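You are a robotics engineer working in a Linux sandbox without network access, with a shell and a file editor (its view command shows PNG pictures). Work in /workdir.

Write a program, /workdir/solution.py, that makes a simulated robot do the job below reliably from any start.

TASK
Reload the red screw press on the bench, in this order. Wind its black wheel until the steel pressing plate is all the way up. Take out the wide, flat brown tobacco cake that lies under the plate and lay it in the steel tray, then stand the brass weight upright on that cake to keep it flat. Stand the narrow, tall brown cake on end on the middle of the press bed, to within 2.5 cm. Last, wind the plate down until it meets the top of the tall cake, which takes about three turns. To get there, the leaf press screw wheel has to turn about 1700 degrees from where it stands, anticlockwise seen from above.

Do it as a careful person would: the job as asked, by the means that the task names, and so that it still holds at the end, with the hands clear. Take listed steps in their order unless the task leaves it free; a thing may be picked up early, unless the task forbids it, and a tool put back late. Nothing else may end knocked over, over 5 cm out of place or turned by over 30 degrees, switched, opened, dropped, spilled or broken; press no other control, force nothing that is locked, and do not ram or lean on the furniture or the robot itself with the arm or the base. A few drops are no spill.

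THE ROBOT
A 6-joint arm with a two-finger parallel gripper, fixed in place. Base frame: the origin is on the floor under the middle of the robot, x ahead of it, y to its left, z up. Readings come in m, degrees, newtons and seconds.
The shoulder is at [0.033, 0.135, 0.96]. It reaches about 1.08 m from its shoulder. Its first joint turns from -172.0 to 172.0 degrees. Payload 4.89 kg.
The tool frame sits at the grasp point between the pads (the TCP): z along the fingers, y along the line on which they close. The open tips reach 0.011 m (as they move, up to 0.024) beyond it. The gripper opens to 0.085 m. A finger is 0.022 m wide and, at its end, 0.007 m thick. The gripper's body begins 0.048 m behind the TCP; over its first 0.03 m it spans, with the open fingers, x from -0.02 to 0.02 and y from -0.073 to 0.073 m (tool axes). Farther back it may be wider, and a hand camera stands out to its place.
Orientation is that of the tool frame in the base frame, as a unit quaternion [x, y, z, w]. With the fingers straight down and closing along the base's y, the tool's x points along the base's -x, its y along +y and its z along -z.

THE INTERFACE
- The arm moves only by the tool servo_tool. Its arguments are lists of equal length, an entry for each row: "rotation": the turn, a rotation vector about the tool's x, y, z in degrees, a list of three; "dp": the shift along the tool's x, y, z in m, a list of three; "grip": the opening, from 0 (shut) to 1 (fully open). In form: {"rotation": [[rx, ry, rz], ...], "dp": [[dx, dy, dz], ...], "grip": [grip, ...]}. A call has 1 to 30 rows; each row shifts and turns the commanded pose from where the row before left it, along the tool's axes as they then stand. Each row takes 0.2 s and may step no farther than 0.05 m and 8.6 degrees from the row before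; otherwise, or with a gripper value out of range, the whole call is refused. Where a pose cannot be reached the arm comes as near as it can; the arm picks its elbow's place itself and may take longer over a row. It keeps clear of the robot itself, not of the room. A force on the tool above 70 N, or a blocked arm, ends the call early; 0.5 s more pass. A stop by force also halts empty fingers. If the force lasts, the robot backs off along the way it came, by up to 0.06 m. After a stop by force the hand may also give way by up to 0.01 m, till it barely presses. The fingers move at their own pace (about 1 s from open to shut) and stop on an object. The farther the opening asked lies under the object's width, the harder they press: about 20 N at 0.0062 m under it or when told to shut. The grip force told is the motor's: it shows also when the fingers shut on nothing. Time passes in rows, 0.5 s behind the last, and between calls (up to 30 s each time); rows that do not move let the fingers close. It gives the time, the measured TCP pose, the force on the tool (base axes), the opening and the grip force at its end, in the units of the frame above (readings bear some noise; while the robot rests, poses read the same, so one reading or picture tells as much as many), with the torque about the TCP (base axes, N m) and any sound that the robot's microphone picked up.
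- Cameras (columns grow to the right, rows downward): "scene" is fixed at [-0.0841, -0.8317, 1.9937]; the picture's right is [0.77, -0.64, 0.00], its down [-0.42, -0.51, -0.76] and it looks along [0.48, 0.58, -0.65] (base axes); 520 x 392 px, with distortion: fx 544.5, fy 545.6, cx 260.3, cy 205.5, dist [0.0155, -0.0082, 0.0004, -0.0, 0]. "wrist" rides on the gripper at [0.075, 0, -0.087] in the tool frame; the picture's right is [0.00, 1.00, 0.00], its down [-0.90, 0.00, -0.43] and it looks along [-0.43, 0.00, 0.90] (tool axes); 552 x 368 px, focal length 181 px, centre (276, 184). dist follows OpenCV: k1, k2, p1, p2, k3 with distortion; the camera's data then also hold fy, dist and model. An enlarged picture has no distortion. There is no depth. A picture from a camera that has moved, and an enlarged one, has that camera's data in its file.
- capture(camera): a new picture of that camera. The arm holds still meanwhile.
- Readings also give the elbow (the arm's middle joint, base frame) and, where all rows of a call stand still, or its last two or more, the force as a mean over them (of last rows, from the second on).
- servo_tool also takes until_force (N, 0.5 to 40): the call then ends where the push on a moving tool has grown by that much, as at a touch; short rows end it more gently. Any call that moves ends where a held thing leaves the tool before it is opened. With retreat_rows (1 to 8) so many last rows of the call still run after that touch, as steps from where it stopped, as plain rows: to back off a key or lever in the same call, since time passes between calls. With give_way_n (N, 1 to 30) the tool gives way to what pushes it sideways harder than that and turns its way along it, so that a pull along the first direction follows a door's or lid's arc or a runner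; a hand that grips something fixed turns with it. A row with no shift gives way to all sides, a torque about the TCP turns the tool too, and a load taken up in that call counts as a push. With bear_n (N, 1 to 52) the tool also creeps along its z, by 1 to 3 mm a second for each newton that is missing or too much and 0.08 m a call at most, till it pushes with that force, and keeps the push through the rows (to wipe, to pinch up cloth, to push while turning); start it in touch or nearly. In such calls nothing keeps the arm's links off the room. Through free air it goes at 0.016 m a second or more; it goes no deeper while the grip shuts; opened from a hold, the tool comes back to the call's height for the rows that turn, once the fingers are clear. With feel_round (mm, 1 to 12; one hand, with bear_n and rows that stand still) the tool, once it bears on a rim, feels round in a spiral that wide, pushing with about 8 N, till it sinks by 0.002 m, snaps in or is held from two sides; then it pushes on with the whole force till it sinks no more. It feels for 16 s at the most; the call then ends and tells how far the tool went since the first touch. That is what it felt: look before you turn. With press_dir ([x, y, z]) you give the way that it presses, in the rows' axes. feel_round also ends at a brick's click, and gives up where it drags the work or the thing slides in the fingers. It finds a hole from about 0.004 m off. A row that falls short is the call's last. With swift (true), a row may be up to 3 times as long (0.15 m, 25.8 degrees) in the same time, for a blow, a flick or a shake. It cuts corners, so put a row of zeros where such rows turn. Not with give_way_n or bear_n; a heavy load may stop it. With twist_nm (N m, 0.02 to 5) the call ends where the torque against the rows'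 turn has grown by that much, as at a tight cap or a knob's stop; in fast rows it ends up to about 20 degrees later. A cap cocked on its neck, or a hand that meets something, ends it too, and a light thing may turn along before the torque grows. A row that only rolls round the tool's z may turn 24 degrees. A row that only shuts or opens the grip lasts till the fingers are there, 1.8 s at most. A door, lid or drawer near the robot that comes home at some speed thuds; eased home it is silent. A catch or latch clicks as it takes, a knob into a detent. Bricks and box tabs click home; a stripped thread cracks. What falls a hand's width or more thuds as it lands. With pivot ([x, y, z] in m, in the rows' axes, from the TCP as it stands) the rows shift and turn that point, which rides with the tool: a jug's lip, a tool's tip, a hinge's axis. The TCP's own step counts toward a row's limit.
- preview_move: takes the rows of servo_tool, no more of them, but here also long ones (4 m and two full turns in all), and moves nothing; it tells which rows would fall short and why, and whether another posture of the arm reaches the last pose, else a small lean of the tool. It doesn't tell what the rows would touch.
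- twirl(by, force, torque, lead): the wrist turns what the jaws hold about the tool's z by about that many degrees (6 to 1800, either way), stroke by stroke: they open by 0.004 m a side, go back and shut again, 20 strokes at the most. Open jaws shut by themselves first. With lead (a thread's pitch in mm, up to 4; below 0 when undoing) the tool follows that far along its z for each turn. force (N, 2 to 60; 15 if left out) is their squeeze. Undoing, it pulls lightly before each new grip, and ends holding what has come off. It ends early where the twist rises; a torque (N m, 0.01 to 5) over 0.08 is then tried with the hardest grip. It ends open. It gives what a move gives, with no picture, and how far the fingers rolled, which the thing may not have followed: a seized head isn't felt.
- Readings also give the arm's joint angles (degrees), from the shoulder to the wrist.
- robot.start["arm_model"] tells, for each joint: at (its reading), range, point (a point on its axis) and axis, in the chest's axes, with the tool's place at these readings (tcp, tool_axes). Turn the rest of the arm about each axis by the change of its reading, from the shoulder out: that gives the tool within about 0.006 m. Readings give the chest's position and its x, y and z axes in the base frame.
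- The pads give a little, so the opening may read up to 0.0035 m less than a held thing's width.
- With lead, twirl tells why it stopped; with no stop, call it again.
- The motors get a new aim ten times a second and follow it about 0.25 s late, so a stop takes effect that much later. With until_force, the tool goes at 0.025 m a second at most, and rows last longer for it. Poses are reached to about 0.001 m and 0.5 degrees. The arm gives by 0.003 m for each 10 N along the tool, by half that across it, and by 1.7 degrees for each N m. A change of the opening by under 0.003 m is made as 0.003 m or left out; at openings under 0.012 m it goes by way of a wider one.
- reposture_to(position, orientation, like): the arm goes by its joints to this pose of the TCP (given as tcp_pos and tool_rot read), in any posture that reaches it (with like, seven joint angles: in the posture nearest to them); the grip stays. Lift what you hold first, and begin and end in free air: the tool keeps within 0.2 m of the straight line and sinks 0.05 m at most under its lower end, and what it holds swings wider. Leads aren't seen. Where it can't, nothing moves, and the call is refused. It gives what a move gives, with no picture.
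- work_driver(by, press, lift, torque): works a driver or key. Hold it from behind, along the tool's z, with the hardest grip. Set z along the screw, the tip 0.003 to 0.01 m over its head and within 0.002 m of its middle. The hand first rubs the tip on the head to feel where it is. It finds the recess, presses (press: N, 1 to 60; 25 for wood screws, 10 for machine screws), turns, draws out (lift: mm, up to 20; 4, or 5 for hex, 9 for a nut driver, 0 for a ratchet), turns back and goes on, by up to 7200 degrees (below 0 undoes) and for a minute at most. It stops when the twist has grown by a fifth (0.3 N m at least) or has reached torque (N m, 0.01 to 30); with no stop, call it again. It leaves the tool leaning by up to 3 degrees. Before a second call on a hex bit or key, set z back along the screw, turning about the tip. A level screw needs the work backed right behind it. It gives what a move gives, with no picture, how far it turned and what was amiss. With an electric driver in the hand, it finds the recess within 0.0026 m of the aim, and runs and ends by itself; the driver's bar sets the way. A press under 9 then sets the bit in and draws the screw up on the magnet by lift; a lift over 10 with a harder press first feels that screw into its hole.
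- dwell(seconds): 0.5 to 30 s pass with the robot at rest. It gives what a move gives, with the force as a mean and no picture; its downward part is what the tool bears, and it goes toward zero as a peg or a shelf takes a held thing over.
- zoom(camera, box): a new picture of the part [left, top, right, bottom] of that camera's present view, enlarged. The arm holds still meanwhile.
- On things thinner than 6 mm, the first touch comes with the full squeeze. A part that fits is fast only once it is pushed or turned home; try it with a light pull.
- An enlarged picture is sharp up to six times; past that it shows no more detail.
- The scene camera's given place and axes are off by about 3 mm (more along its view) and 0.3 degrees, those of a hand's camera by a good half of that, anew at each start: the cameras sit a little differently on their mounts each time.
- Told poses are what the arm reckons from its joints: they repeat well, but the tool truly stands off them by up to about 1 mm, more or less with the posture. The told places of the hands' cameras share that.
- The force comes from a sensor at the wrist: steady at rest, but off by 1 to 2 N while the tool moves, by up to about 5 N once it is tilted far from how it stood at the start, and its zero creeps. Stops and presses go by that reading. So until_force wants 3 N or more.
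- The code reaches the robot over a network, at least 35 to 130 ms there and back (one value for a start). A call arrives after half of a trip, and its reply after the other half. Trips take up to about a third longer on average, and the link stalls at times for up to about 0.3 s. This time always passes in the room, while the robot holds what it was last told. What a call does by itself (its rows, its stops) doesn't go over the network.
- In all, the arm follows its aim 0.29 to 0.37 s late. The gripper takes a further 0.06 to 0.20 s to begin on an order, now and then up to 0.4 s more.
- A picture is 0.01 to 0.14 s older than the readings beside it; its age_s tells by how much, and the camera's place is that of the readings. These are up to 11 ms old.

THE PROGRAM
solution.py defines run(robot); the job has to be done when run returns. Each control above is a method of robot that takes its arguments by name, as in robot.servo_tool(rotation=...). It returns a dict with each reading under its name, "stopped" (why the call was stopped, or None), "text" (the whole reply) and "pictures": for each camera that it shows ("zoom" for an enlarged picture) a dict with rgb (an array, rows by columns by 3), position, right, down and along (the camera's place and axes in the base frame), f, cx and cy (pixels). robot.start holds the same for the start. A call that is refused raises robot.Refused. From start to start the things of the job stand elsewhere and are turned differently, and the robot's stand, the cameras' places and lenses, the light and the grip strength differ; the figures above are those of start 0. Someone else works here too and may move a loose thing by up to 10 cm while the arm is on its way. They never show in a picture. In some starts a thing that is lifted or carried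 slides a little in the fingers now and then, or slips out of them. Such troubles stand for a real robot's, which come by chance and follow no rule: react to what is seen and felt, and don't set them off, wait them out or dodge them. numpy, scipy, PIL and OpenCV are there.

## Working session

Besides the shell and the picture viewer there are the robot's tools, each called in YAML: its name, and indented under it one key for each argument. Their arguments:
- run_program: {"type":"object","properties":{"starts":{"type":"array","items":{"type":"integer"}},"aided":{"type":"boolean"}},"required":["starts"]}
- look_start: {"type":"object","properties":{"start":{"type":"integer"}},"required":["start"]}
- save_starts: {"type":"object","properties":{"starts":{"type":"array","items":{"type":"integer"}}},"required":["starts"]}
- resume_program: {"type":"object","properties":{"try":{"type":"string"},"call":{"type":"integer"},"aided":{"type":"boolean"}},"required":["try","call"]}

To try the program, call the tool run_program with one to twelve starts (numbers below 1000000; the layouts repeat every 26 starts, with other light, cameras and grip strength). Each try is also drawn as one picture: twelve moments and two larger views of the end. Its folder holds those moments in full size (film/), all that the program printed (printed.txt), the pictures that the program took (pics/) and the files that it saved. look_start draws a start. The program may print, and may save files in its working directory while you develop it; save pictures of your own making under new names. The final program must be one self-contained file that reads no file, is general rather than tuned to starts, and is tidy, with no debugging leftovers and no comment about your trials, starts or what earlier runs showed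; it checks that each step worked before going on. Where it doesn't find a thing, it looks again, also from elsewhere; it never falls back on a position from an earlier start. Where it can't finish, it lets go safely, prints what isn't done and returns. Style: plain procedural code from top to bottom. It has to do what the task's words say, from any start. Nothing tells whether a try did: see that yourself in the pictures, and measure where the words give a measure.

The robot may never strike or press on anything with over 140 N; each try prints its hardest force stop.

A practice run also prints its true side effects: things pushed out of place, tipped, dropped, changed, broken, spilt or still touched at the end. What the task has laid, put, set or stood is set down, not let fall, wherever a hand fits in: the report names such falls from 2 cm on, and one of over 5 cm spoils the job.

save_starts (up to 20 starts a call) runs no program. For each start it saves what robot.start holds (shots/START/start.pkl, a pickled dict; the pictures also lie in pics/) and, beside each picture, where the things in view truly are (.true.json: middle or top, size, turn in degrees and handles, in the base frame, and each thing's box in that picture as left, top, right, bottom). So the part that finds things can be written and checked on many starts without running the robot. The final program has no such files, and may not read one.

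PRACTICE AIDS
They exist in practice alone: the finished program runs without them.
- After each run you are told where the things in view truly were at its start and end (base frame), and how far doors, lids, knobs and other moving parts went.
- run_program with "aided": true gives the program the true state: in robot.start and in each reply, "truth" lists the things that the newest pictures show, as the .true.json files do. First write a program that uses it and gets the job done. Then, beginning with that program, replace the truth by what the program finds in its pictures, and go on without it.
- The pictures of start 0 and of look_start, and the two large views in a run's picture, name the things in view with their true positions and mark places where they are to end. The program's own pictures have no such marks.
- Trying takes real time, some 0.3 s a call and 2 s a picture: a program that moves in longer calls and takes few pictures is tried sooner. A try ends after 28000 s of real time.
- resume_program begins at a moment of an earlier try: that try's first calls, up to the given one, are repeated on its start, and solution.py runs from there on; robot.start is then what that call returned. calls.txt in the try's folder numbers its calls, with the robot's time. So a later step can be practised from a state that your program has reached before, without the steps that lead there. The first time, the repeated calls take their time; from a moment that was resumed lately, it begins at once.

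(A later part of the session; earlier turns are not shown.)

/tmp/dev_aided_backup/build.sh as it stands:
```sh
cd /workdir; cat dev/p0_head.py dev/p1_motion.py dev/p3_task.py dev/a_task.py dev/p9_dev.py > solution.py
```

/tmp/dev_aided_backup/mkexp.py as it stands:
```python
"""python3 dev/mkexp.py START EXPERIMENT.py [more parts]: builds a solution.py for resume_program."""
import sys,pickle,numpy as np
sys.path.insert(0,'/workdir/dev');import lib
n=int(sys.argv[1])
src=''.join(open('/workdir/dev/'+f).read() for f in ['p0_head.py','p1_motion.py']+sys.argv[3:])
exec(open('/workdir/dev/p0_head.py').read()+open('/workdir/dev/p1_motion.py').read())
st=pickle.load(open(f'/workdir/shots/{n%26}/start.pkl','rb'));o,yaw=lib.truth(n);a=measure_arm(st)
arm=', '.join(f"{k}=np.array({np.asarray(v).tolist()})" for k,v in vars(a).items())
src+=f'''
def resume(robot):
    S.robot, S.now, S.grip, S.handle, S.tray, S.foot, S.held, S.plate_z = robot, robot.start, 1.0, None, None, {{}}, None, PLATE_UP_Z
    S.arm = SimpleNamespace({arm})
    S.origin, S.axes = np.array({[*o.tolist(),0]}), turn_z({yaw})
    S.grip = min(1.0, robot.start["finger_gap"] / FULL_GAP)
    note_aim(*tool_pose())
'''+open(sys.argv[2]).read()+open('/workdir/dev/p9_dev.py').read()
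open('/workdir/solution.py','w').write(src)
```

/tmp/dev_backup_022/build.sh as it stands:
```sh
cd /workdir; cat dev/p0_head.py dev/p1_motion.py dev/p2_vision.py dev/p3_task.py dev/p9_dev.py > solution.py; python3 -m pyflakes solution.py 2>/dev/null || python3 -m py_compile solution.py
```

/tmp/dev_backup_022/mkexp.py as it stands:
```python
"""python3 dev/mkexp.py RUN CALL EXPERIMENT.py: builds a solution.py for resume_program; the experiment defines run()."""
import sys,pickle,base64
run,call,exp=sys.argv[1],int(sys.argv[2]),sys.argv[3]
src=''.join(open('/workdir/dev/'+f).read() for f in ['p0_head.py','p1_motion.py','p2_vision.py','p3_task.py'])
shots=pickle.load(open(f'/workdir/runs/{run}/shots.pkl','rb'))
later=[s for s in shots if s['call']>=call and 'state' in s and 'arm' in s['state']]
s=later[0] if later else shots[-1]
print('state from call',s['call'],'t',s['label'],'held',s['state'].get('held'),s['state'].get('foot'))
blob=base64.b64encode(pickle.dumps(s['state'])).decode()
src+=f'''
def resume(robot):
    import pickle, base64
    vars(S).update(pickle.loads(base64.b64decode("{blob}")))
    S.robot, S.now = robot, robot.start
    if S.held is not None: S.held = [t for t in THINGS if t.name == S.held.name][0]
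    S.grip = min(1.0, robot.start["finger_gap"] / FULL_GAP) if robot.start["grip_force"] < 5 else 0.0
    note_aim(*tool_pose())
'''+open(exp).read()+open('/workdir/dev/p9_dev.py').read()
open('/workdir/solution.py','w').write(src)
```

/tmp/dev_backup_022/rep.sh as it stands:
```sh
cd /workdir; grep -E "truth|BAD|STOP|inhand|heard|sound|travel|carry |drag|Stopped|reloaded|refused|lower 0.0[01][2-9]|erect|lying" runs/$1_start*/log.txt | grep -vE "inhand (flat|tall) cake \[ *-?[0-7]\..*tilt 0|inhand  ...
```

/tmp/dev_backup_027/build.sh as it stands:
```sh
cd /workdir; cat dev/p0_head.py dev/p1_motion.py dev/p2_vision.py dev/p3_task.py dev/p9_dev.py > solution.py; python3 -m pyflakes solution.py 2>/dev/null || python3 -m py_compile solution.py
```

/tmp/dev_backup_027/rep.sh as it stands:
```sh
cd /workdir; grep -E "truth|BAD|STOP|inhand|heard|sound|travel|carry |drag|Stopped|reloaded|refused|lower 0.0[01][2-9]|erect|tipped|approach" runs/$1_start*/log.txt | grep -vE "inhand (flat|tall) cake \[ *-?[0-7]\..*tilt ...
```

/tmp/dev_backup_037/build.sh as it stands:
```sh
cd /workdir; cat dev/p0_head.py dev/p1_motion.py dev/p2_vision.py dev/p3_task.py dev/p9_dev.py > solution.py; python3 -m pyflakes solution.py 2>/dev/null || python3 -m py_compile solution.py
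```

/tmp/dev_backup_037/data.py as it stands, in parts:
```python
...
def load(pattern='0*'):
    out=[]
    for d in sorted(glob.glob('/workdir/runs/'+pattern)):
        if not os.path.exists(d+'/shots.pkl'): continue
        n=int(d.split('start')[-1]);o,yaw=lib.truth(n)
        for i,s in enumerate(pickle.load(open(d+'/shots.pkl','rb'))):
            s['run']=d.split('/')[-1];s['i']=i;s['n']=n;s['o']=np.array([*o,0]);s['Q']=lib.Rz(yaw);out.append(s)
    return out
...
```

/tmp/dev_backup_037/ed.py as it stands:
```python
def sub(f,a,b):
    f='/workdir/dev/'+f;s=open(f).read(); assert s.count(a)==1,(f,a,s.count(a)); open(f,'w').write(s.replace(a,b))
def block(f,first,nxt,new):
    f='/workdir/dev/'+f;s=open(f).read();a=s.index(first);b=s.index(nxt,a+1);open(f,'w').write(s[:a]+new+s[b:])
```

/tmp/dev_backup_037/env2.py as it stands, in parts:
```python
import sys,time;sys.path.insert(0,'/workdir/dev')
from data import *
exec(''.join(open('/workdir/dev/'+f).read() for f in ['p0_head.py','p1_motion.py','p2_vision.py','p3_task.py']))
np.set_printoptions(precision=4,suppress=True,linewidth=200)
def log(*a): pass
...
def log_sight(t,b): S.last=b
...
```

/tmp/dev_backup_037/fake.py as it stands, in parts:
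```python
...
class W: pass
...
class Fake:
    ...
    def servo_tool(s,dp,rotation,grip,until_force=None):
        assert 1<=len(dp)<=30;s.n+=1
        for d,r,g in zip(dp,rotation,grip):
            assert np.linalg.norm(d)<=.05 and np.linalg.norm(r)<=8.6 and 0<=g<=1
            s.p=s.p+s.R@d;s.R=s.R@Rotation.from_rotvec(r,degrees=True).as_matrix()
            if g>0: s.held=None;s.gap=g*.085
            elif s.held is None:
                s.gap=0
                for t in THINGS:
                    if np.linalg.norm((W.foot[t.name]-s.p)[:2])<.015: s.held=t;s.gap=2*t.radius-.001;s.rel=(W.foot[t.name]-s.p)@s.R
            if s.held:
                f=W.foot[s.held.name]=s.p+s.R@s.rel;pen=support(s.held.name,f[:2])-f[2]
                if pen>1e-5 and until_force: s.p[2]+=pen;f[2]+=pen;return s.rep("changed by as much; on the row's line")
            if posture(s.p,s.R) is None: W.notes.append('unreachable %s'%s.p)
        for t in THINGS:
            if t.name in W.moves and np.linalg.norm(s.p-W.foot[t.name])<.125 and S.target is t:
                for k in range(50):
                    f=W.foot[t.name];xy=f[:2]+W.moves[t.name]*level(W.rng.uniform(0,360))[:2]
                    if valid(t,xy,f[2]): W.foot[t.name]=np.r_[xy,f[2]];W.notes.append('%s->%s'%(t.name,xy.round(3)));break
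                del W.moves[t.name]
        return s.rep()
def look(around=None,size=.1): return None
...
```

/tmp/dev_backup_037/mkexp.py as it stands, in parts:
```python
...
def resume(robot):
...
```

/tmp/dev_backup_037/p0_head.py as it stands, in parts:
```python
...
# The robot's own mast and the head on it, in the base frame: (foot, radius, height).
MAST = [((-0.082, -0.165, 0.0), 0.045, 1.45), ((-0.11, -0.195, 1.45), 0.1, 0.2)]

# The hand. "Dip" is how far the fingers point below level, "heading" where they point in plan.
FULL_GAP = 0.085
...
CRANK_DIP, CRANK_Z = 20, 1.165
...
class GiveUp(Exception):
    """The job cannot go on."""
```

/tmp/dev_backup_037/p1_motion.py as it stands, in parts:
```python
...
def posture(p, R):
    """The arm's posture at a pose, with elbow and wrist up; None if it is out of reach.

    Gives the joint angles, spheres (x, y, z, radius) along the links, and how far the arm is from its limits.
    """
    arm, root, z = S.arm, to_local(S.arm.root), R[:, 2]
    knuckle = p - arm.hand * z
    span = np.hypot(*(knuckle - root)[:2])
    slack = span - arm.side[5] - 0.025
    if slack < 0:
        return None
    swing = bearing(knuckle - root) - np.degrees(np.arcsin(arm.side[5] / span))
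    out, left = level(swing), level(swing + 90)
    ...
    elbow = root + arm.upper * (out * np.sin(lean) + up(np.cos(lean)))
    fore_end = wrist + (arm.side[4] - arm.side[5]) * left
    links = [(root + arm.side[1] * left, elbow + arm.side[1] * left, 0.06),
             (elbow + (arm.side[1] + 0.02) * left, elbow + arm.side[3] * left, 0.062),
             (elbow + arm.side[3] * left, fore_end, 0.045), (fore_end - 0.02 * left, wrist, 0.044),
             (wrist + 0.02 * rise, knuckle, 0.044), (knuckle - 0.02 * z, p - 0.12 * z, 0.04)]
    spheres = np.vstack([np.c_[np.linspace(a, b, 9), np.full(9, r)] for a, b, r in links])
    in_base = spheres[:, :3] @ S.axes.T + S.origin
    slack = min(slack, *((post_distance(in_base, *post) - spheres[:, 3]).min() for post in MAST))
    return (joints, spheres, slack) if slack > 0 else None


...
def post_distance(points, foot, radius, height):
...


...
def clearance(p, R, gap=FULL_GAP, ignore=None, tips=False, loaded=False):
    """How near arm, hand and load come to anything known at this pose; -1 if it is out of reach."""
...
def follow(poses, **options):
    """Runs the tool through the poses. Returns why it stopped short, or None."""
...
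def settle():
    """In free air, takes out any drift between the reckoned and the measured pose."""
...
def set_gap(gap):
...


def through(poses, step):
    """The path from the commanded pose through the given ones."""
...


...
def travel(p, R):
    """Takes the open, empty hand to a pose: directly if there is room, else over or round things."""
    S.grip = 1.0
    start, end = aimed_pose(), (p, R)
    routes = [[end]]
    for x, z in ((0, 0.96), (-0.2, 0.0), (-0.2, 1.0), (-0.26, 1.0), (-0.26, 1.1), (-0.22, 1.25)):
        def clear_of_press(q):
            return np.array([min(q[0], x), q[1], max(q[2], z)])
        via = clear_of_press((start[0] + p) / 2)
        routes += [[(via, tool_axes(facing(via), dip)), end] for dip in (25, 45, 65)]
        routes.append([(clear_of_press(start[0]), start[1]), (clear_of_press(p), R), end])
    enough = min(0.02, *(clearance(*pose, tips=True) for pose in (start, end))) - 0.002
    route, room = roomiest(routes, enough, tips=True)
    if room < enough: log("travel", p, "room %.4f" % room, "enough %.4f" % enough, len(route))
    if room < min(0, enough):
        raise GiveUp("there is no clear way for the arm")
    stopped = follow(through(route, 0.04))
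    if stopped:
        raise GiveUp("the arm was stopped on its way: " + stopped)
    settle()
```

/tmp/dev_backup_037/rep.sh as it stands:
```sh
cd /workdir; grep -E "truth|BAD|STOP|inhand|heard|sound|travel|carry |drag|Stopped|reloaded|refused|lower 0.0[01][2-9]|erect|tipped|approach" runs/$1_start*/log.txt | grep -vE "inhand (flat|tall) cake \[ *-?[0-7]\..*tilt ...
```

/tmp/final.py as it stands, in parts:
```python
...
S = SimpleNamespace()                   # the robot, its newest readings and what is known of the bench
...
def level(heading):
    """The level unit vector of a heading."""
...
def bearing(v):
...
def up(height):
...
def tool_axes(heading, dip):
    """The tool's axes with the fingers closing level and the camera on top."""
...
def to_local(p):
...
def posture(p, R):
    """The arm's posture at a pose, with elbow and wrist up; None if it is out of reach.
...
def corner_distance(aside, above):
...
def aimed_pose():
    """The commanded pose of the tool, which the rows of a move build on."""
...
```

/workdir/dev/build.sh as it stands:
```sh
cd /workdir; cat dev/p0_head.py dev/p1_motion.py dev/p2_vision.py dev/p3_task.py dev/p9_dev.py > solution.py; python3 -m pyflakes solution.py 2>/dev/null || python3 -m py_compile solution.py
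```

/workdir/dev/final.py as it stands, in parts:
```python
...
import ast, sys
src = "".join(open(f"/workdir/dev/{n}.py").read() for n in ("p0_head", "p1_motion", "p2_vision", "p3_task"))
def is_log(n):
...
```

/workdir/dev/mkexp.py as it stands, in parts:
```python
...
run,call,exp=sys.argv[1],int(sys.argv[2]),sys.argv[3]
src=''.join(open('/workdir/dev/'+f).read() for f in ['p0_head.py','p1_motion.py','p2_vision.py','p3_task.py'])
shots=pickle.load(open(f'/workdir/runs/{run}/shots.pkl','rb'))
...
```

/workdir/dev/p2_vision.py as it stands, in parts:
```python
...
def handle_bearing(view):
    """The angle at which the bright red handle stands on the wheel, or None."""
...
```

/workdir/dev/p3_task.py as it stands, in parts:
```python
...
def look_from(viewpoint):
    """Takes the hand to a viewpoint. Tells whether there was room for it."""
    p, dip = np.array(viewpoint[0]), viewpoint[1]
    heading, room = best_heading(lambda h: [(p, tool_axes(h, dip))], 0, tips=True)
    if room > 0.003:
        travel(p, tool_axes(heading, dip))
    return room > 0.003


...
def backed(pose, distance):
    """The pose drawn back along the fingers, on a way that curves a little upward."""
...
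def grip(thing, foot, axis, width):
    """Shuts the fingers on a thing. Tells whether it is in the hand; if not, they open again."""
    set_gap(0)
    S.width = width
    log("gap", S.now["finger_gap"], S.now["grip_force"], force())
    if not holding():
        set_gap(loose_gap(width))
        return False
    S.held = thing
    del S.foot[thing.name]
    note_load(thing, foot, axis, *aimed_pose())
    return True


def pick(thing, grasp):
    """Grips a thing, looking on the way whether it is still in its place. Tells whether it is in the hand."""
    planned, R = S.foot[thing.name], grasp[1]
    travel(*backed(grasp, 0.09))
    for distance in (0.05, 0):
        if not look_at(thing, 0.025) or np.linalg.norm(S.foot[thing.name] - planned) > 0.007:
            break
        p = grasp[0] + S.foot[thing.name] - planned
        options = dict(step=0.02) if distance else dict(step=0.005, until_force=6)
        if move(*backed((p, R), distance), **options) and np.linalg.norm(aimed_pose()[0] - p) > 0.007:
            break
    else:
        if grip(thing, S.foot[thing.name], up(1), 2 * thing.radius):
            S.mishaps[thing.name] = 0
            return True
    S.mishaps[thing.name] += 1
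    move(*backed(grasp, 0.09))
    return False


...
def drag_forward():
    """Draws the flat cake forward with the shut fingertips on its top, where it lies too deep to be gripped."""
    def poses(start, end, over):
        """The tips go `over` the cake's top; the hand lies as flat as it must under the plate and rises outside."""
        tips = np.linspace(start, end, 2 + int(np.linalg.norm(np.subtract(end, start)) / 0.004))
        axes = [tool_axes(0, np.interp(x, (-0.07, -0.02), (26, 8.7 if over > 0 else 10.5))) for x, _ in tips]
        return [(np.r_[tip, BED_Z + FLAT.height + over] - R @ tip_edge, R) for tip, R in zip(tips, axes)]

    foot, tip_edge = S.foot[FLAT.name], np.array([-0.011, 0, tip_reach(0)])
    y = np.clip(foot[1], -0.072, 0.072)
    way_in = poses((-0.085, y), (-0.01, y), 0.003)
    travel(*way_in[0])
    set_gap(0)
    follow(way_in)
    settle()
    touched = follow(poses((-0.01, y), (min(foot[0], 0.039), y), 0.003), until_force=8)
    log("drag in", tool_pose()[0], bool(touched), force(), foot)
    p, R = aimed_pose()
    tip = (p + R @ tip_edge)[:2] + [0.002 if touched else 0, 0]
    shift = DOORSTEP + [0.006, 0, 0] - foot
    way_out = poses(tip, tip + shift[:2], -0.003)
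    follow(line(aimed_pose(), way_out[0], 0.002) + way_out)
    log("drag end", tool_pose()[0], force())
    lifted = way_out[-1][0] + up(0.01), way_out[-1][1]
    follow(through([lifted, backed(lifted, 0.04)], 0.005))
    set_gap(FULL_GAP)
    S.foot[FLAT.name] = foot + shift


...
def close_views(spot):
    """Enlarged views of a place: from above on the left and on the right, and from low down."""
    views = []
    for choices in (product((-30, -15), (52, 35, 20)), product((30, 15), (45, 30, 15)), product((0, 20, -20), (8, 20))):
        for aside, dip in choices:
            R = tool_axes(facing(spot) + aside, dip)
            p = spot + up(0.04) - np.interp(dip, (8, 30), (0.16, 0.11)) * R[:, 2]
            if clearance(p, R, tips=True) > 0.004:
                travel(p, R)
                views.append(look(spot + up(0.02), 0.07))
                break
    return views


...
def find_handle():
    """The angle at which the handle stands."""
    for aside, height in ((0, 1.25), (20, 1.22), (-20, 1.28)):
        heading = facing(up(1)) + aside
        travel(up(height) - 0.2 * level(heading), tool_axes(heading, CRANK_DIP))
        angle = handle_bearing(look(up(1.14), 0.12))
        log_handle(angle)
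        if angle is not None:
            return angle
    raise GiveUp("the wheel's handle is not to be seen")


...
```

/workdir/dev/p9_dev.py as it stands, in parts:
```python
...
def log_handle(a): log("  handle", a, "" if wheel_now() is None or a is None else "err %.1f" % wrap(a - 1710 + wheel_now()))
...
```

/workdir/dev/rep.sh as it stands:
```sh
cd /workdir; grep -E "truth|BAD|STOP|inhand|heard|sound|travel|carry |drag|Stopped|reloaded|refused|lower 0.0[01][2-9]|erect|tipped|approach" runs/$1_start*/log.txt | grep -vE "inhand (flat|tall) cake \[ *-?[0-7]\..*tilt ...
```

```bash
cd /workdir; cat > dev/x13.py <<'EOF'

def preview(poses):
    path = [aimed_pose()] + poses
    steps = list(zip(path, path[1:]))
    return S.robot.preview_move(dp=[((p1 - p0) @ R0).tolist() for (p0, R0), (p1, _) in steps],
            rotation=[Rotation.from_matrix(R0.T @ R1).as_rotvec(degrees=True).tolist() for (_, R0), (_, R1) in steps],
            grip=[S.grip] * len(steps))

def run(robot):
    resume(robot)
    root = to_local(S.arm.root)
    import re, pickle
    rng = np.random.default_rng(0)
    data = []
    b = bearing(aimed_pose()[0] - root)
    while len(data) < 400:
        z, dip, aside = rng.uniform(0.84, 1.3 if len(data) % 2 else 1.0), rng.uniform(5, 75), rng.uniform(-55, 55)
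        R = tool_axes(b + aside, dip)
        def pose(reach): return np.r_[(root + reach * level(b))[:2], z], R
        reaches = [r for r in np.arange(0.62, 0.2, -0.006)]
        ok = [posture(*pose(r)) is not None for r in reaches]
        if not ok[0]: continue
        n = ok.index(False) if False in ok else len(ok)
        reaches = reaches[:n][-27:]
        first = [(np.r_[pose(0.62)[0][:2], 1.05], tool_axes(b, 40)), pose(0.62)]
        poses = first + [pose(r) for r in reaches]
        r = preview(poses)
        m = re.search(r"row (\d+)", r.get("would fall short", ""))
        data.append((poses, int(m.group(1)) - 1 if m else None, r.get("would fall short", "")))
    pickle.dump(data, open("body.pkl", "wb"))
EOF
python3 dev/mkexp.py 040_start223 84 dev/x13.py; sed -n 80,88p runs/040_start223/calls.txt
```

```text
state from call 84 t 0.0 held None {'tall cake': array([-0.2207611 ,  0.01951235,  0.82      ]), 'flat cake': array([-0.05287255, -0.2676388 ,  0.824     ])}
80 162.9 s servo_tool
81 163.8 s servo_tool
82 164.7 s servo_tool
83 167.3 s servo_tool
84 167.4 s zoom
85 168.9 s servo_tool
86 169.8 s servo_tool
87 170.7 s servo_tool
88 170.8 s zoom
```

resume_program:
  try: "040_start223"
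  call: 84

```text
start 223: the program ran to its end; ended at 224 s after 400 calls; force stops 0; side effects: none; picture: runs/041_start223/film.png
truly, at the start (base frame, m): leaf press screw wheel middle [0.394, 0.651, 1.119], turned to 1700.0 degrees (shut 0.0, open 2240.0); parts tray top [0.559, 0.431, 0.824], turned -135.0 degrees; test weight middle [0.318, 0.389, 0.851], turned 135.0 degrees; pressed tobacco cake middle [0.219, 0.502, 0.842], turned 135.0 degrees
truly, at the end (base frame, m): leaf press screw wheel middle [0.395, 0.637, 1.119], turned to -0.0 degrees (shut 0.0, open 2240.0); pressed tobacco cake middle [0.544, 0.418, 0.836], turned 142.0 degrees; parts tray top [0.559, 0.431, 0.824], turned -135.0 degrees; test weight middle [0.34, 0.381, 0.851], turned 99.0 degrees; pressed tobacco cake middle [0.219, 0.502, 0.842], turned 135.0 degrees; leaf press bed top [0.389, 0.643, 0.85], turned -45.0 degrees; leaf press platen middle [0.389, 0.643, 0.94], slid to 0.0 (shut 0.0, open 0.056); gloves drawer middle [0.35, 0.491, 0.701], slid to 0.0 (shut 0.0, open 0.348); tied leaf stack middle [0.049, 0.643, 0.832], turned -51.0 degrees; parts tray middle [0.559, 0.431, 0.835], turned -135.0 degrees
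truly, parts that move: leaf press screw wheel turns from 0 (shut) to 2240 (open) degrees: 1700 at the start, -0 to 1700 on the way, -0 at the end; leaf press platen slides from 0 (shut) to 56 (open) mm: 42.5 at the start, 0 to 42.5 on the way, 0 at the end; gloves drawer slides from 0 (shut) to 348 (open) mm: 0 at the start, 0 to 0 on the way, 0 at the end; leaf conditioner door turns from 0 (shut) to 110 (open) degrees: 0 at the start, 0 to 0 on the way, 0 at the end; tags drawer slides from 0 (shut) to 348 (open) mm: 0 at the start, 0 to 0 on the way, 0 at the end
```

```bash
cd /workdir; cat > dev/t_body.py <<'EOF'
import pickle, numpy as np, re, collections
src=''.join(open('/workdir/dev/'+f).read() for f in ['p0_head.py','p1_motion.py'])
exec(src)
np.set_printoptions(precision=3, suppress=True, linewidth=200)
vars(S).update(pickle.load(open('/workdir/runs/040_start223/shots.pkl','rb'))[-1]['state'])
data=pickle.load(open('/workdir/runs/041_start223/body.pkl','rb'))
print(collections.Counter((k is None, k is not None and k<3, re.sub(r'[\d.]+','#',t)[:70]) for _,k,t in data).most_common(8))
rows=[]
for poses,k,t in data:
    if k is not None and k<3: continue
    for i in ([len(poses)-1] if k is None else [k-1,k]):
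        f=posture(*poses[i]) 
        if f is None: continue
        j,sp,_=f
        a=sp[:18]; b=sp[36:]
        d=np.linalg.norm(a[:,None,:3]-b[None,:,:3],axis=2)-a[:,None,3]-b[None,:,3]
        root=to_local(S.arm.root)
        rows.append((k is not None and i==k, d.min(), np.hypot(*(b[:,:2]-root[:2]).T).min(), *j[[1,3,4,5]], poses[i][0][2]))
rows=np.array(rows); bad=rows[rows[:,0]==1]; ok=rows[rows[:,0]==0]
print(len(bad),len(ok)); print(bad[np.argsort(-bad[:,1])][:25]); print(np.percentile(bad[:,1],[0,10,50,90,100]),np.percentile(ok[:,1],[0,10,50,90,100]))
EOF
python3 dev/t_body.py
```

```text
[((True, False, ''), 277), ((False, False, "row # (row #: the arm would meet the robot's body; short by # m and # "), 24), ((False, False, "row #, #, #, # (row #: the arm would meet the robot's body; short by #"), 20), ((False, False, "row #, # (row #: the arm would meet the robot's body; short by # m and"), 19), ((False, False, "row #, #, #, #, # (row #: the arm would meet the robot's body; short b"), 17), ((False, False, "row #, #, # (row #: the arm would meet the robot's body; short by # m "), 15), ((False, False, "row #, #, #, #, #, # (row #: the arm would meet the robot's body; shor"), 12), ((False, False, "row #, #, #, #, #, #, # (row #: the arm would meet the robot's body; s"), 5)]
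123 400
[[   1.       0.053    0.187  -11.929  136.209  -55.636  -72.412    0.924]
 [   1.       0.047    0.207    0.224  138.641  -52.182  -66.316    0.891]
 [   1.       0.045    0.204   -0.246  139.255  -50.725  -68.038    0.885]
 [   1.       0.044    0.224    8.269  139.785  -59.283  -54.136    0.92 ]
 [   1.       0.042    0.193   -2.043  140.779  -44.304  -73.352    0.864]
 [   1.       0.04     0.188   -2.69   141.795  -41.119  -74.094    0.856]
 [   1.       0.039    0.218   14.969  141.804  -46.768  -57.865    0.862]
 [   1.       0.039    0.176  -10.267  140.62   -48.836  -69.073    0.897]
 [   1.       0.038    0.165  -18.405  138.341  -56.504  -73.396    0.93 ]
 [   1.       0.037    0.157  -20.963  138.711  -60.653  -64.134    0.954]
 [   1.       0.036    0.166  -16.141  139.62   -61.913  -59.511    0.954]
 [   1.       0.036    0.17   -12.227  141.135  -60.448  -53.677    0.953]
 [   1.       0.035    0.23    27.122  142.423  -50.879  -53.754    0.869]
 [   1.       0.033    0.231   23.75   142.656  -55.154  -50.251    0.895]
 [   1.       0.033    0.209    9.801  142.553  -51.067  -55.381    0.889]
 [   1.       0.03     0.154  -20.803  141.322  -49.231  -74.905    0.91 ]
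 [   1.       0.029    0.194    6.678  143.724  -41.08   -64.209    0.848]
 [   1.       0.029    0.178   -4.947  152.218   39.337  -60.34     0.894]
 [   1.       0.028    0.176   -5.701  143.529  -55.448  -51.421    0.931]
 [   1.       0.027    0.191    2.18   154.074   44.639 -138.583    0.874]
 [   1.       0.026    0.182    7.778  151.967   32.779 -144.211    0.848]
 [   1.       0.025    0.181   -3.293  149.784   25.387  -84.947    0.847]
 [   1.       0.025    0.171   -7.128  144.266  -38.387  -73.528    0.855]
 [   1.       0.025    0.18    -8.647  152.464   39.759  -77.995    0.909]
 [   1.       0.025    0.157  -18.302  144.277  -34.226  -87.633    0.872]]
[-0.012  0.001  0.015  0.035  0.053] [-0.003  0.015  0.06   0.195  0.258]
```

```bash
cd /workdir; cat >> dev/t_body.py <<'EOF'
G=[]
root=to_local(S.arm.root)
for poses,k,t in data:
    if k is not None and k<3: continue
    for i in ([len(poses)-1] if k is None else [k-1,k]):
        f=posture(*poses[i]); p,R=poses[i]
        if f is None: continue
        G.append((k is not None and i==k, f[1], p, R))
isbad=np.array([g[0] for g in G]); SP=np.array([g[1] for g in G]); P=np.array([g[2] for g in G]); Z=np.array([g[3][:,2] for g in G])
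def seg(pts,a,b):
    d=b-a; t=np.clip(np.einsum('nkc,nc->nk',pts-a[:,None],d)/(d*d).sum(1)[:,None],0,1); return np.linalg.norm(pts-a[:,None]-t[...,None]*d[:,None],axis=2)
def parts(x):
    kn=P-S.arm.hand*Z
    pts=np.concatenate([SP[:,27:,:3],(kn-x[0]*Z)[:,None]],1)
    d1=seg(pts,SP[:,0,:3],SP[:,8,:3]).min(1)-x[1]
    r=np.hypot(*(pts[...,:2]-root[:2]).transpose(2,0,1))
    d2=corner_distance(r-x[2],pts[...,2]-x[3]).min(1)-0.044
    d3=seg(pts,np.tile(root,(len(P),1)),SP[:,0,:3]).min(1)-x[4]
    return np.stack([d1,d2,d3])
def cost(x):
    d=parts(x).min(0); return (np.maximum(-d[~isbad],0)**2).sum()+(np.maximum(d[isbad],0)**2).sum()
from scipy.optimize import minimize
rng=np.random.default_rng(0);res=[]
for t in range(25):
    r=minimize(cost,np.array([0.04,0.11,0.1,0.95,0.12])+rng.normal(size=5)*[.015,.01,.03,.08,.02],method='Nelder-Mead',options=dict(maxfev=600));res.append((r.fun,r.x))
for f,x in sorted(res,key=lambda r:r[0])[:4]:
    d=parts(x); print('%.5f'%f,x,'ok min %.3f bad max %.3f'%(d.min(0)[~isbad].min(),d.min(0)[isbad].max()),np.percentile(d.min(0)[isbad],[50,90,97]),np.bincount(d[:,isbad].argmin(0)))
EOF
python3 dev/t_body.py | tail -4
```

```text
0.00592 [0.004 0.1   0.104 1.297 0.131] ok min -0.012 bad max 0.029 [-0.006  0.009  0.018] [  7   3 113]
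0.00592 [0.019 0.1   0.104 1.243 0.131] ok min -0.012 bad max 0.029 [-0.006  0.009  0.018] [  7   3 113]
0.00592 [0.018 0.1   0.104 1.84  0.131] ok min -0.012 bad max 0.029 [-0.006  0.009  0.018] [  7   3 113]
0.00592 [0.011 0.1   0.103 1.329 0.132] ok min -0.012 bad max 0.029 [-0.006  0.01   0.019] [  6   1 116]
```

```bash
cd /workdir; cat >> dev/t_body.py <<'EOF'
LEFT=(SP[:,0,:3]-root)/S.arm.side[1]
def one(x):
    c=root+x[0]*LEFT+up(x[1])
    return (np.linalg.norm(SP[:,27:,:3]-c[:,None],axis=2)-SP[:,27:,3]).min(1)-x[2]
def two(x):
    c=root+x[0]*LEFT
    a=corner_distance(np.linalg.norm((SP[:,27:,:3]-c[:,None])[...,:2],axis=2)-x[2],SP[:,27:,2]-x[1])
    return (a-SP[:,27:,3]).min(1)
for m,x0 in((one,[0.07,0,0.12]),(two,[0.07,1.0,0.12])):
    def cost(x):
        d=m(x); return (np.maximum(-d[~isbad],0)**2).sum()+(np.maximum(d[isbad],0)**2).sum()
    r=min((minimize(cost,np.array(x0)+rng.normal(size=3)*.02,method='Nelder-Mead') for _ in range(8)),key=lambda r:r.fun)
    d=m(r.x); print(m.__name__,'%.5f'%r.fun,r.x,'ok min %.3f bad max %.3f'%(d[~isbad].min(),d[isbad].max()),np.percentile(d[isbad],[50,90,97]))
EOF
python3 dev/t_body.py | tail -2; tail -15 dev/fake.py
```

```text
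one 0.00437 [0.161 0.009 0.087] ok min -0.015 bad max 0.027 [-0.005  0.008  0.012]
two 0.00808 [0.152 1.005 0.082] ok min -0.033 bad max 0.024 [-0.005  0.011  0.019]
        look_from(FRONT);check_tray();res='ok'
    except GiveUp as e: res='GIVEUP '+str(e)
    return res,r.n,W.notes
def job(a):
    res=trial(*a);w=[l for l in LOG if l.startswith('travel')]
    return a,res,w,LOG[-3:]
if __name__=='__main__':
    from multiprocessing import Pool
    dist=float(sys.argv[1]);k=int(sys.argv[2]);L=eval(sys.argv[3]) if len(sys.argv)>3 else [0,1,2,3,4,5,8,9,11,15,17]
    bad=0;N=0
    with Pool(2) as P:
        for a,res,w,tail in P.imap(job,[(n,s+100*n*3,dist) for n in L for s in range(k)]):
            N+=1;bad+=res[0]!='ok'
            if res[0]!='ok' or not dist or any('unreach' in x for x in res[2]): print(a,res,w,tail if res[0]!='ok' else '',flush=True)
    print(bad,'of',N)
```

```bash
cd /workdir/dev; python3 - <<'EOF'
from ed import sub, block
sub('p0_head.py','''MAST = [((-0.082, -0.165, 0.0), 0.045, 1.45), ((-0.11, -0.195, 1.45), 0.1, 0.2)]
''','''MAST = [((-0.082, -0.165, 0.0), 0.045, 1.45), ((-0.11, -0.195, 1.45), 0.1, 0.2)]
SHOULDER_R = 0.097                      # the room that the wrist has to leave round the shoulder
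''')
sub('p1_motion.py','''    slack = min(slack, *((post_distance(in_base, *post) - spheres[:, 3]).min() for post in MAST))
    return (joints, spheres, slack) if slack > 0 else None
''','''    from_mast = min((post_distance(in_base, *post) - spheres[:, 3]).min() for post in MAST)
    shoulder, wrist_spheres = root + (arm.side[1] + 0.023) * left, spheres[len(spheres) // 2:]
    from_shoulder = (np.linalg.norm(wrist_spheres[:, :3] - shoulder, axis=1) - wrist_spheres[:, 3]).min() - SHOULDER_R
    return joints, spheres, min(slack, from_mast, from_shoulder)
''')
sub('p1_motion.py','''    Gives the joint angles, spheres (x, y, z, radius) along the links, and how far the arm is from its limits.
''','''    Gives the joint angles, spheres (x, y, z, radius) along the links, and the room left to the robot's own body.
''')
sub('p1_motion.py','''    """Takes the open, empty hand to a pose: directly if there is room, else over or round things."""''',
'''    """Takes the open, empty hand to a pose, directly or else over and round things. Tells whether it got there."""''')
sub('p1_motion.py','''        raise GiveUp("there is no clear way for the arm")
    stopped = follow(through(route, 0.04))
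    if stopped:
        raise GiveUp("the arm was stopped on its way: " + stopped)
    settle()
''','''        return False
    arrived = not follow(through(route, 0.04))
    if S.now["stopped"]:
        raise GiveUp("the arm was stopped on its way: " + S.now["stopped"])
    settle()
    return arrived
''')
sub('p3_task.py','''    """Takes the hand to a viewpoint. Tells whether there was room for it."""''','''    """Takes the hand to a viewpoint. Tells whether it got there."""''')
sub('p3_task.py','''    if room > 0.003:
        travel(p, tool_axes(heading, dip))
    return room > 0.003
''','''    return room > 0.003 and travel(p, tool_axes(heading, dip))
''')
sub('p3_task.py','''    travel(*backed(grasp, 0.09))
    for distance in (0.05, 0):
''','''    if not travel(*backed(grasp, 0.09)):
        S.mishaps[thing.name] += 1
        return False
    for distance in (0.05, 0):
''')
sub('p3_task.py','''    travel(*way_in[0])
''','''    if not travel(*way_in[0]):
        raise GiveUp("there is no clear way to the flat cake")
''')
sub('p3_task.py','''            if clearance(p, R, tips=True) > 0.004:
                travel(p, R)
''','''            if clearance(p, R, tips=True) > 0.004 and travel(p, R):
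''')
sub('p3_task.py','''    travel(*backed(grasp, 0.09))
    set_gap(width + 0.012)
''','''    if not travel(*backed(grasp, 0.09)):
        return
    set_gap(width + 0.012)
''')
sub('p3_task.py','''        travel(up(height) - 0.2 * level(heading), tool_axes(heading, CRANK_DIP))
        angle = handle_bearing(look(up(1.14), 0.12))
        log_handle(angle)
        if angle is not None:
            return angle
''','''        if travel(up(height) - 0.2 * level(heading), tool_axes(heading, CRANK_DIP)):
            angle = handle_bearing(look(up(1.14), 0.12))
            log_handle(angle)
            if angle is not None:
                return angle
''')
sub('fake.py','''            if posture(s.p,s.R) is None: W.notes''','''            if (posture(s.p,s.R) or (0,0,-1))[2]<-0.005: W.notes''')
EOF
grep -n "travel(" p3_task.py; cd /workdir; time python3 dev/fake.py 0 1 "list(range(26))" | cut -c1-220
```

```text
9:    return room > 0.003 and travel(p, tool_axes(heading, dip))
191:    if not travel(*backed(grasp, 0.09)):
320:    if not travel(*way_in[0]):
348:            if clearance(p, R, tips=True) > 0.004 and travel(p, R):
444:    if not travel(*backed(grasp, 0.09)):
549:        if travel(up(height) - 0.2 * level(heading), tool_axes(heading, CRANK_DIP)):
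(0, 0, 0.0) ('ok', 56, []) [] 
(1, 300, 0.0) ('ok', 56, []) [] 
(2, 600, 0.0) ('ok', 56, []) [] 
(3, 900, 0.0) ('ok', 56, []) [] 
(4, 1200, 0.0) ('ok', 56, []) [] 
(5, 1500, 0.0) ('ok', 56, []) [] 
(6, 1800, 0.0) ('ok', 56, []) [] 
(7, 2100, 0.0) ('ok', 56, []) [] 
(8, 2400, 0.0) ('ok', 56, []) ['travel [-0.33 -0.06  1.  ] room 0.0116 enough 0.0137 1'] 
(9, 2700, 0.0) ('ok', 56, []) [] 
(10, 3000, 0.0) ('ok', 56, []) [] 
(11, 3300, 0.0) ('ok', 56, []) [] 
(12, 3600, 0.0) ('ok', 56, []) [] 
(13, 3900, 0.0) ('ok', 56, []) [] 
(14, 4200, 0.0) ('ok', 56, []) [] 
(15, 4500, 0.0) ('ok', 56, []) [] 
(16, 4800, 0.0) ('ok', 56, []) [] 
(17, 5100, 0.0) ('ok', 56, []) [] 
(18, 5400, 0.0) ('ok', 56, []) [] 
(19, 5700, 0.0) ('ok', 56, []) [] 
(20, 6000, 0.0) ('ok', 56, []) [] 
(21, 6300, 0.0) ('ok', 56, []) [] 
(22, 6600, 0.0) ('ok', 56, []) [] 
(23, 6900, 0.0) ('ok', 56, []) ['travel [-0.33 -0.06  1.  ] room 0.0116 enough 0.0137 1'] 
(24, 7200, 0.0) ('ok', 56, []) [] 
(25, 7500, 0.0) ('ok', 56, []) [] 
0 of 26
real	0m43.796s
user	1m25.697s
sys	0m0.143s
```

```bash
cd /workdir; time python3 dev/fake.py 0.09 12 "[0,2,3,5,8,11,15,17]" | cut -c1-330; head -30 dev/t_up.py
```

```text
0 of 96
exec(open('/workdir/dev/env2.py').read())
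def valid(t,m,ax):
    pts=m-ax*t.height/2+np.vstack([post_points(r,np.linspace(a,b,4),12) for r,a,b in t.stack])@axes_along(ax).T
    if box_distance(pts,BASE).min()<-0.001 or box_distance(pts,FURNITURE[3]).min()<0: return False
    b=beyond_tray(pts)
    if b.min()<0.001 and b.max()>-0.002: return False
    return all(post_distance(pts,S.foot[u.name],u.radius,u.height).min()>0 for u in THINGS if u is not t and u.name in S.foot)
def case(a):
    n,seed=a;rng=np.random.default_rng(seed);o,yaw=lib.truth(n);S.origin=np.array([*o,0]);S.axes=turn_z(yaw);S.arm=measure_arm(start(n))
    t=THINGS[seed%3];S.tray=np.array([-.03,-.27,0]);S.plate_z=PLATE_UP_Z
    S.foot={'flat cake':np.array([-.05,-.27,.824])}
    if t is not TALL: S.foot['tall cake']=np.array([-.22,.02,.82])
    S.foot['weight']=np.array([-.23,-.13,.82]) if t is FLAT else np.array([-.05,-.27,.848])
    S.foot.pop(t.name,0)
    while True:
        zone=rng.integers(3)
        xy=[rng.uniform([-.17,-.15],[-.1,.15]),rng.uniform([-.19,-.34],[-.02 if t is not TALL else -.14,-.2]),rng.uniform([-.28,-.3],[-.1,.14])][zone]
        ax=level(rng.uniform(0,360) if seed%2 else 180*rng.integers(2)+rng.normal(0,20));m=np.r_[xy,ground(FLAT,xy)+t.radius]
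        if valid(t,m,ax): break
    d='%d %s at %s az %.0f'%(n,t.name,m.round(3),bearing(ax));t0=time.time()
    for k in range(6):
        S.foot[t.name]=np.r_[m[:2],ground(t,m[:2])]
        try: g,w,route=plan_turn_up(t,m,ax)
        except GiveUp: return d,'NONE at %d az %.0f %s'%(k,bearing(ax),m.round(3)),time.time()-t0
        D=route[-1][1]@g[1].T;m=route[-1][0]+D@(m-g[0])-up(.011);ax=D@ax
        if abs(ax[2])>.9: return d,k+1,time.time()-t0
    return d,'LOOP az %.0f %s'%(bearing(ax),m.round(3)),time.time()-t0
if __name__=='__main__':
    from multiprocessing import Pool
    import collections
real	3m10.516s
user	6m15.427s
sys	0m0.209s
```

```bash
cd /workdir; sh dev/build.sh
```

```text
(no output)
```

run_program:
  starts: [223,249,275,237]
  aided: true

```text
start 223: the program ran to its end; ended at 292 s after 158 calls; force stops 0; side effects: none; picture: runs/042_start223/film.png
truly, at the start (base frame, m): leaf press screw wheel middle [0.394, 0.651, 1.119], turned to 1700.0 degrees (shut 0.0, open 2240.0); parts tray top [0.559, 0.431, 0.824], turned -135.0 degrees; test weight middle [0.318, 0.389, 0.851], turned 135.0 degrees; pressed tobacco cake middle [0.219, 0.502, 0.842], turned 135.0 degrees
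truly, at the end (base frame, m): leaf press screw wheel middle [0.394, 0.635, 1.119], turned to 1094.3 degrees (shut 0.0, open 2240.0); pressed tobacco cake middle [0.545, 0.418, 0.836], turned 145.0 degrees; parts tray top [0.559, 0.431, 0.824], turned -135.0 degrees; test weight middle [0.542, 0.416, 0.879], turned 88.0 degrees; parts tray middle [0.559, 0.431, 0.835], turned -135.0 degrees; gloves drawer middle [0.35, 0.491, 0.701], slid to 0.0 (shut 0.0, open 0.348); leaf press platen middle [0.389, 0.643, 0.912], slid to 0.0274 (shut 0.0, open 0.056); leaf conditioner door middle [0.679, 0.083, 0.993], turned to 0.0 degrees (shut 0.0, open 110.0)
truly, parts that move: leaf press screw wheel turns from 0 (shut) to 2240 (open) degrees: 1700 at the start, -0 to 1700 on the way, 1094.3 at the end; leaf press platen slides from 0 (shut) to 56 (open) mm: 42.5 at the start, 0 to 42.5 on the way, 27.4 at the end; leaf press needle turns from 0 (shut) to 180 (open) degrees: -0 at the start, -0 to -0 on the way, -0 at the end; gloves drawer slides from 0 (shut) to 348 (open) mm: 0 at the start, 0 to 0 on the way, 0 at the end; leaf conditioner door turns from 0 (shut) to 110 (open) degrees: 0 at the start, 0 to 0 on the way, 0 at the end; tags drawer slides from 0 (shut) to 348 (open) mm: 0 at the start, 0 to 0 on the way, 0 at the end
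The press is reloaded. t 291.6 calls 158

start 249: the program ran to its end; ended at 276 s after 148 calls; force stops 0; side effects: none; picture: runs/042_start249/film.png
truly, at the start (base frame, m): leaf press screw wheel middle [0.394, 0.651, 1.119], turned to 1700.0 degrees (shut 0.0, open 2240.0); parts tray top [0.559, 0.431, 0.824], turned -135.0 degrees; test weight middle [0.318, 0.389, 0.851], turned 135.0 degrees; pressed tobacco cake middle [0.219, 0.502, 0.842], turned 135.0 degrees; leaf press bed top [0.389, 0.643, 0.85], turned -45.0 degrees
truly, at the end (base frame, m): leaf press screw wheel middle [0.394, 0.635, 1.119], turned to 1094.6 degrees (shut 0.0, open 2240.0); pressed tobacco cake middle [0.544, 0.417, 0.836], turned 142.0 degrees; parts tray top [0.559, 0.431, 0.824], turned -135.0 degrees; test weight middle [0.542, 0.416, 0.879], turned 87.0 degrees; parts tray middle [0.559, 0.431, 0.835], turned -135.0 degrees; gloves drawer middle [0.35, 0.491, 0.701], slid to 0.0 (shut 0.0, open 0.348); leaf press platen middle [0.389, 0.643, 0.912], slid to 0.0274 (shut 0.0, open 0.056); leaf conditioner door middle [0.679, 0.083, 0.993], turned to 0.0 degrees (shut 0.0, open 110.0)
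truly, parts that move: leaf press screw wheel turns from 0 (shut) to 2240 (open) degrees: 1700 at the start, -0 to 1700 on the way, 1094.6 at the end; leaf press platen slides from 0 (shut) to 56 (open) mm: 42.5 at the start, 0 to 42.5 on the way, 27.4 at the end; leaf press needle turns from 0 (shut) to 180 (open) degrees: -0 at the start, -0 to -0 on the way, -0 at the end; gloves drawer slides from 0 (shut) to 348 (open) mm: 0 at the start, 0 to 0 on the way, 0 at the end; leaf conditioner door turns from 0 (shut) to 110 (open) degrees: 0 at the start, 0 to 0 on the way, 0 at the end; tags drawer slides from 0 (shut) to 348 (open) mm: 0 at the start, 0 to 0 on the way, 0 at the end
The press is reloaded. t 275.2 calls 148

start 275: the program ran to its end; ended at 290 s after 159 calls; force stops 0; side effects: none; picture: runs/042_start275/film.png
truly, at the start (base frame, m): leaf press screw wheel middle [0.394, 0.651, 1.119], turned to 1700.0 degrees (shut 0.0, open 2240.0); parts tray top [0.559, 0.431, 0.824], turned -135.0 degrees; test weight middle [0.318, 0.389, 0.851], turned 135.0 degrees; pressed tobacco cake middle [0.219, 0.502, 0.842], turned 135.0 degrees; leaf press bed top [0.389, 0.643, 0.85], turned -45.0 degrees
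truly, at the end (base frame, m): leaf press screw wheel middle [0.394, 0.635, 1.119], turned to 1094.7 degrees (shut 0.0, open 2240.0); pressed tobacco cake middle [0.538, 0.416, 0.836], turned 135.0 degrees; parts tray top [0.559, 0.431, 0.824], turned -135.0 degrees; test weight middle [0.532, 0.416, 0.879], turned 90.0 degrees; parts tray middle [0.559, 0.431, 0.835], turned -135.0 degrees; gloves drawer middle [0.35, 0.491, 0.701], slid to 0.0 (shut 0.0, open 0.348); leaf press platen middle [0.389, 0.643, 0.912], slid to 0.0274 (shut 0.0, open 0.056); leaf conditioner door middle [0.679, 0.083, 0.993], turned to 0.0 degrees (shut 0.0, open 110.0)
truly, parts that move: leaf press screw wheel turns from 0 (shut) to 2240 (open) degrees: 1700 at the start, -0 to 1700 on the way, 1094.7 at the end; leaf press platen slides from 0 (shut) to 56 (open) mm: 42.5 at the start, 0 to 42.5 on the way, 27.4 at the end; leaf press needle turns from 0 (shut) to 180 (open) degrees: -0 at the start, -0 to -0 on the way, -0 at the end; gloves drawer slides from 0 (shut) to 348 (open) mm: 0 at the start, 0 to 0 on the way, 0 at the end; leaf conditioner door turns from 0 (shut) to 110 (open) degrees: 0 at the start, 0 to 0 on the way, 0 at the end; tags drawer slides from 0 (shut) to 348 (open) mm: 0 at the start, 0 to 0 on the way, 0 at the end
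The press is reloaded. t 289.7 calls 159

start 237: the program ran to its end; ended at 314 s after 167 calls; force stops 0; side effects: none; picture: runs/042_start237/film.png
truly, at the start (base frame, m): leaf press screw wheel middle [0.739, 0.332, 1.119], turned to 1700.0 degrees (shut 0.0, open 2240.0); parts tray top [0.7, 0.06, 0.824], turned -180.0 degrees; test weight middle [0.5, 0.2, 0.851], turned 90.0 degrees; pressed tobacco cake middle [0.51, 0.35, 0.842], turned 90.0 degrees
truly, at the end (base frame, m): leaf press screw wheel middle [0.728, 0.321, 1.119], turned to 1094.7 degrees (shut 0.0, open 2240.0); pressed tobacco cake middle [0.684, 0.059, 0.836], turned 87.0 degrees; parts tray top [0.7, 0.06, 0.824], turned -180.0 degrees; test weight middle [0.685, 0.056, 0.879], turned 43.0 degrees; parts tray middle [0.7, 0.06, 0.835], turned -180.0 degrees; leaf conditioner door middle [0.539, -0.271, 0.993], turned to 0.0 degrees (shut 0.0, open 110.0); gloves drawer middle [0.595, 0.25, 0.701], slid to 0.0 (shut 0.0, open 0.348); leaf press platen middle [0.73, 0.33, 0.912], slid to 0.0274 (shut 0.0, open 0.056)
truly, parts that move: leaf press screw wheel turns from 0 (shut) to 2240 (open) degrees: 1700 at the start, -0 to 1700.3 on the way, 1094.7 at the end; leaf press needle turns from 0 (shut) to 180 (open) degrees: -0 at the start, -0 to -0 on the way, -0 at the end; leaf press platen slides from 0 (shut) to 56 (open) mm: 42.5 at the start, 0 to 42.5 on the way, 27.4 at the end; gloves drawer slides from 0 (shut) to 348 (open) mm: 0 at the start, 0 to 0 on the way, 0 at the end; leaf conditioner door turns from 0 (shut) to 110 (open) degrees: 0 at the start, 0 to 0 on the way, 0 at the end; tags drawer slides from 0 (shut) to 348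 (open) mm: 0 at the start, 0 to 0 on the way, 0 at the end
The press is reloaded. t 313.7 calls 167
```

```bash
cd /workdir; sh dev/rep.sh 042; grep -c REACH runs/042_*/log.txt
```

```text
start223/ [131.2] lower 0.0031 True [ 2.2603 -0.4372  0.    ] 0.0584
start223/ [132.4] lower 0.0031 True [ 1.7673 -0.0808  0.4   ] 0.0584
start223/ inhand tall cake [-0.3841  0.819   8.282 ] tilt 1 at [ 0.0012 -0.0003  0.877 ] gap 0.0374 t 216.8
start223/ The press is reloaded.
start237/ [11.7] travel [-0.33 -0.06  1.  ] room 0.0154 enough 0.0164 2
start237/ call 19 servo_tool STOP stopped in row 11: the held thing left the tool [-0.6, 3.3, 0.8]
start237/ inhand flat cake [-3.1067  0.9186 16.3488] tilt 1 at [-0.1552 -0.2458  0.88  ] gap 0.0583 t 153.7
start237/ inhand weight [6.591  0.5749 7.2449] tilt 0 at [-0.1513 -0.2388  0.9   ] gap 0.0421 t 188.7
start237/ The press is reloaded.
start249/ inhand weight [ 3.6024 -0.6992  4.4937] tilt 1 at [-0.166 -0.233  0.899] gap 0.0416 t 153.5
start249/ The press is reloaded.
start275/ truth flat cake [-0.0014 -0.0042  0.862 ] -> [-0.0255  0.0524  0.862 ] tilt 0 yaw 126.0 tcp [-0.0549 -0.0006  0.8917]
start275/ truth flat cake [-0.0255  0.0524  0.862 ] -> [-0.0255  0.0552  0.862 ] tilt 0 yaw 127.0 tcp [-0.0313  0.0556  0.8712]
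start275/ [143.5]   seen flat cake [-0.061 -0.262  0.824] [ 1.    1.   -0.06  0.19] err [-4.6  8.2  0. ] BAD
start275/ truth weight [-0.2311 -0.1338  0.851 ] -> [-0.2325 -0.131   0.851 ] tilt 0 yaw 137.0 tcp [-0.2363 -0.133   0.85  ]
start275/ [175.8]   seen weight [-0.067 -0.256  0.848] [ 1.    1.   -0.45  0.46] err [-6.1  9.9  0. ] BAD
start275/ [197.1] lower 0.0031 True [-0.847  -1.2738  2.3   ] 0.0373
start275/ [198.3] lower 0.0031 True [-1.1297 -1.4155  2.1   ] 0.0373
start275/ truth tall cake [-0.0601 -0.0007  0.872 ] -> [-0.0616  0.0035  0.872 ] tilt 0 yaw 122.0 tcp [-0.0673  0.0012  0.8745]
start275/ The press is reloaded.
runs/042_start223/log.txt:0
runs/042_start237/log.txt:0
runs/042_start249/log.txt:0
runs/042_start275/log.txt:0
```

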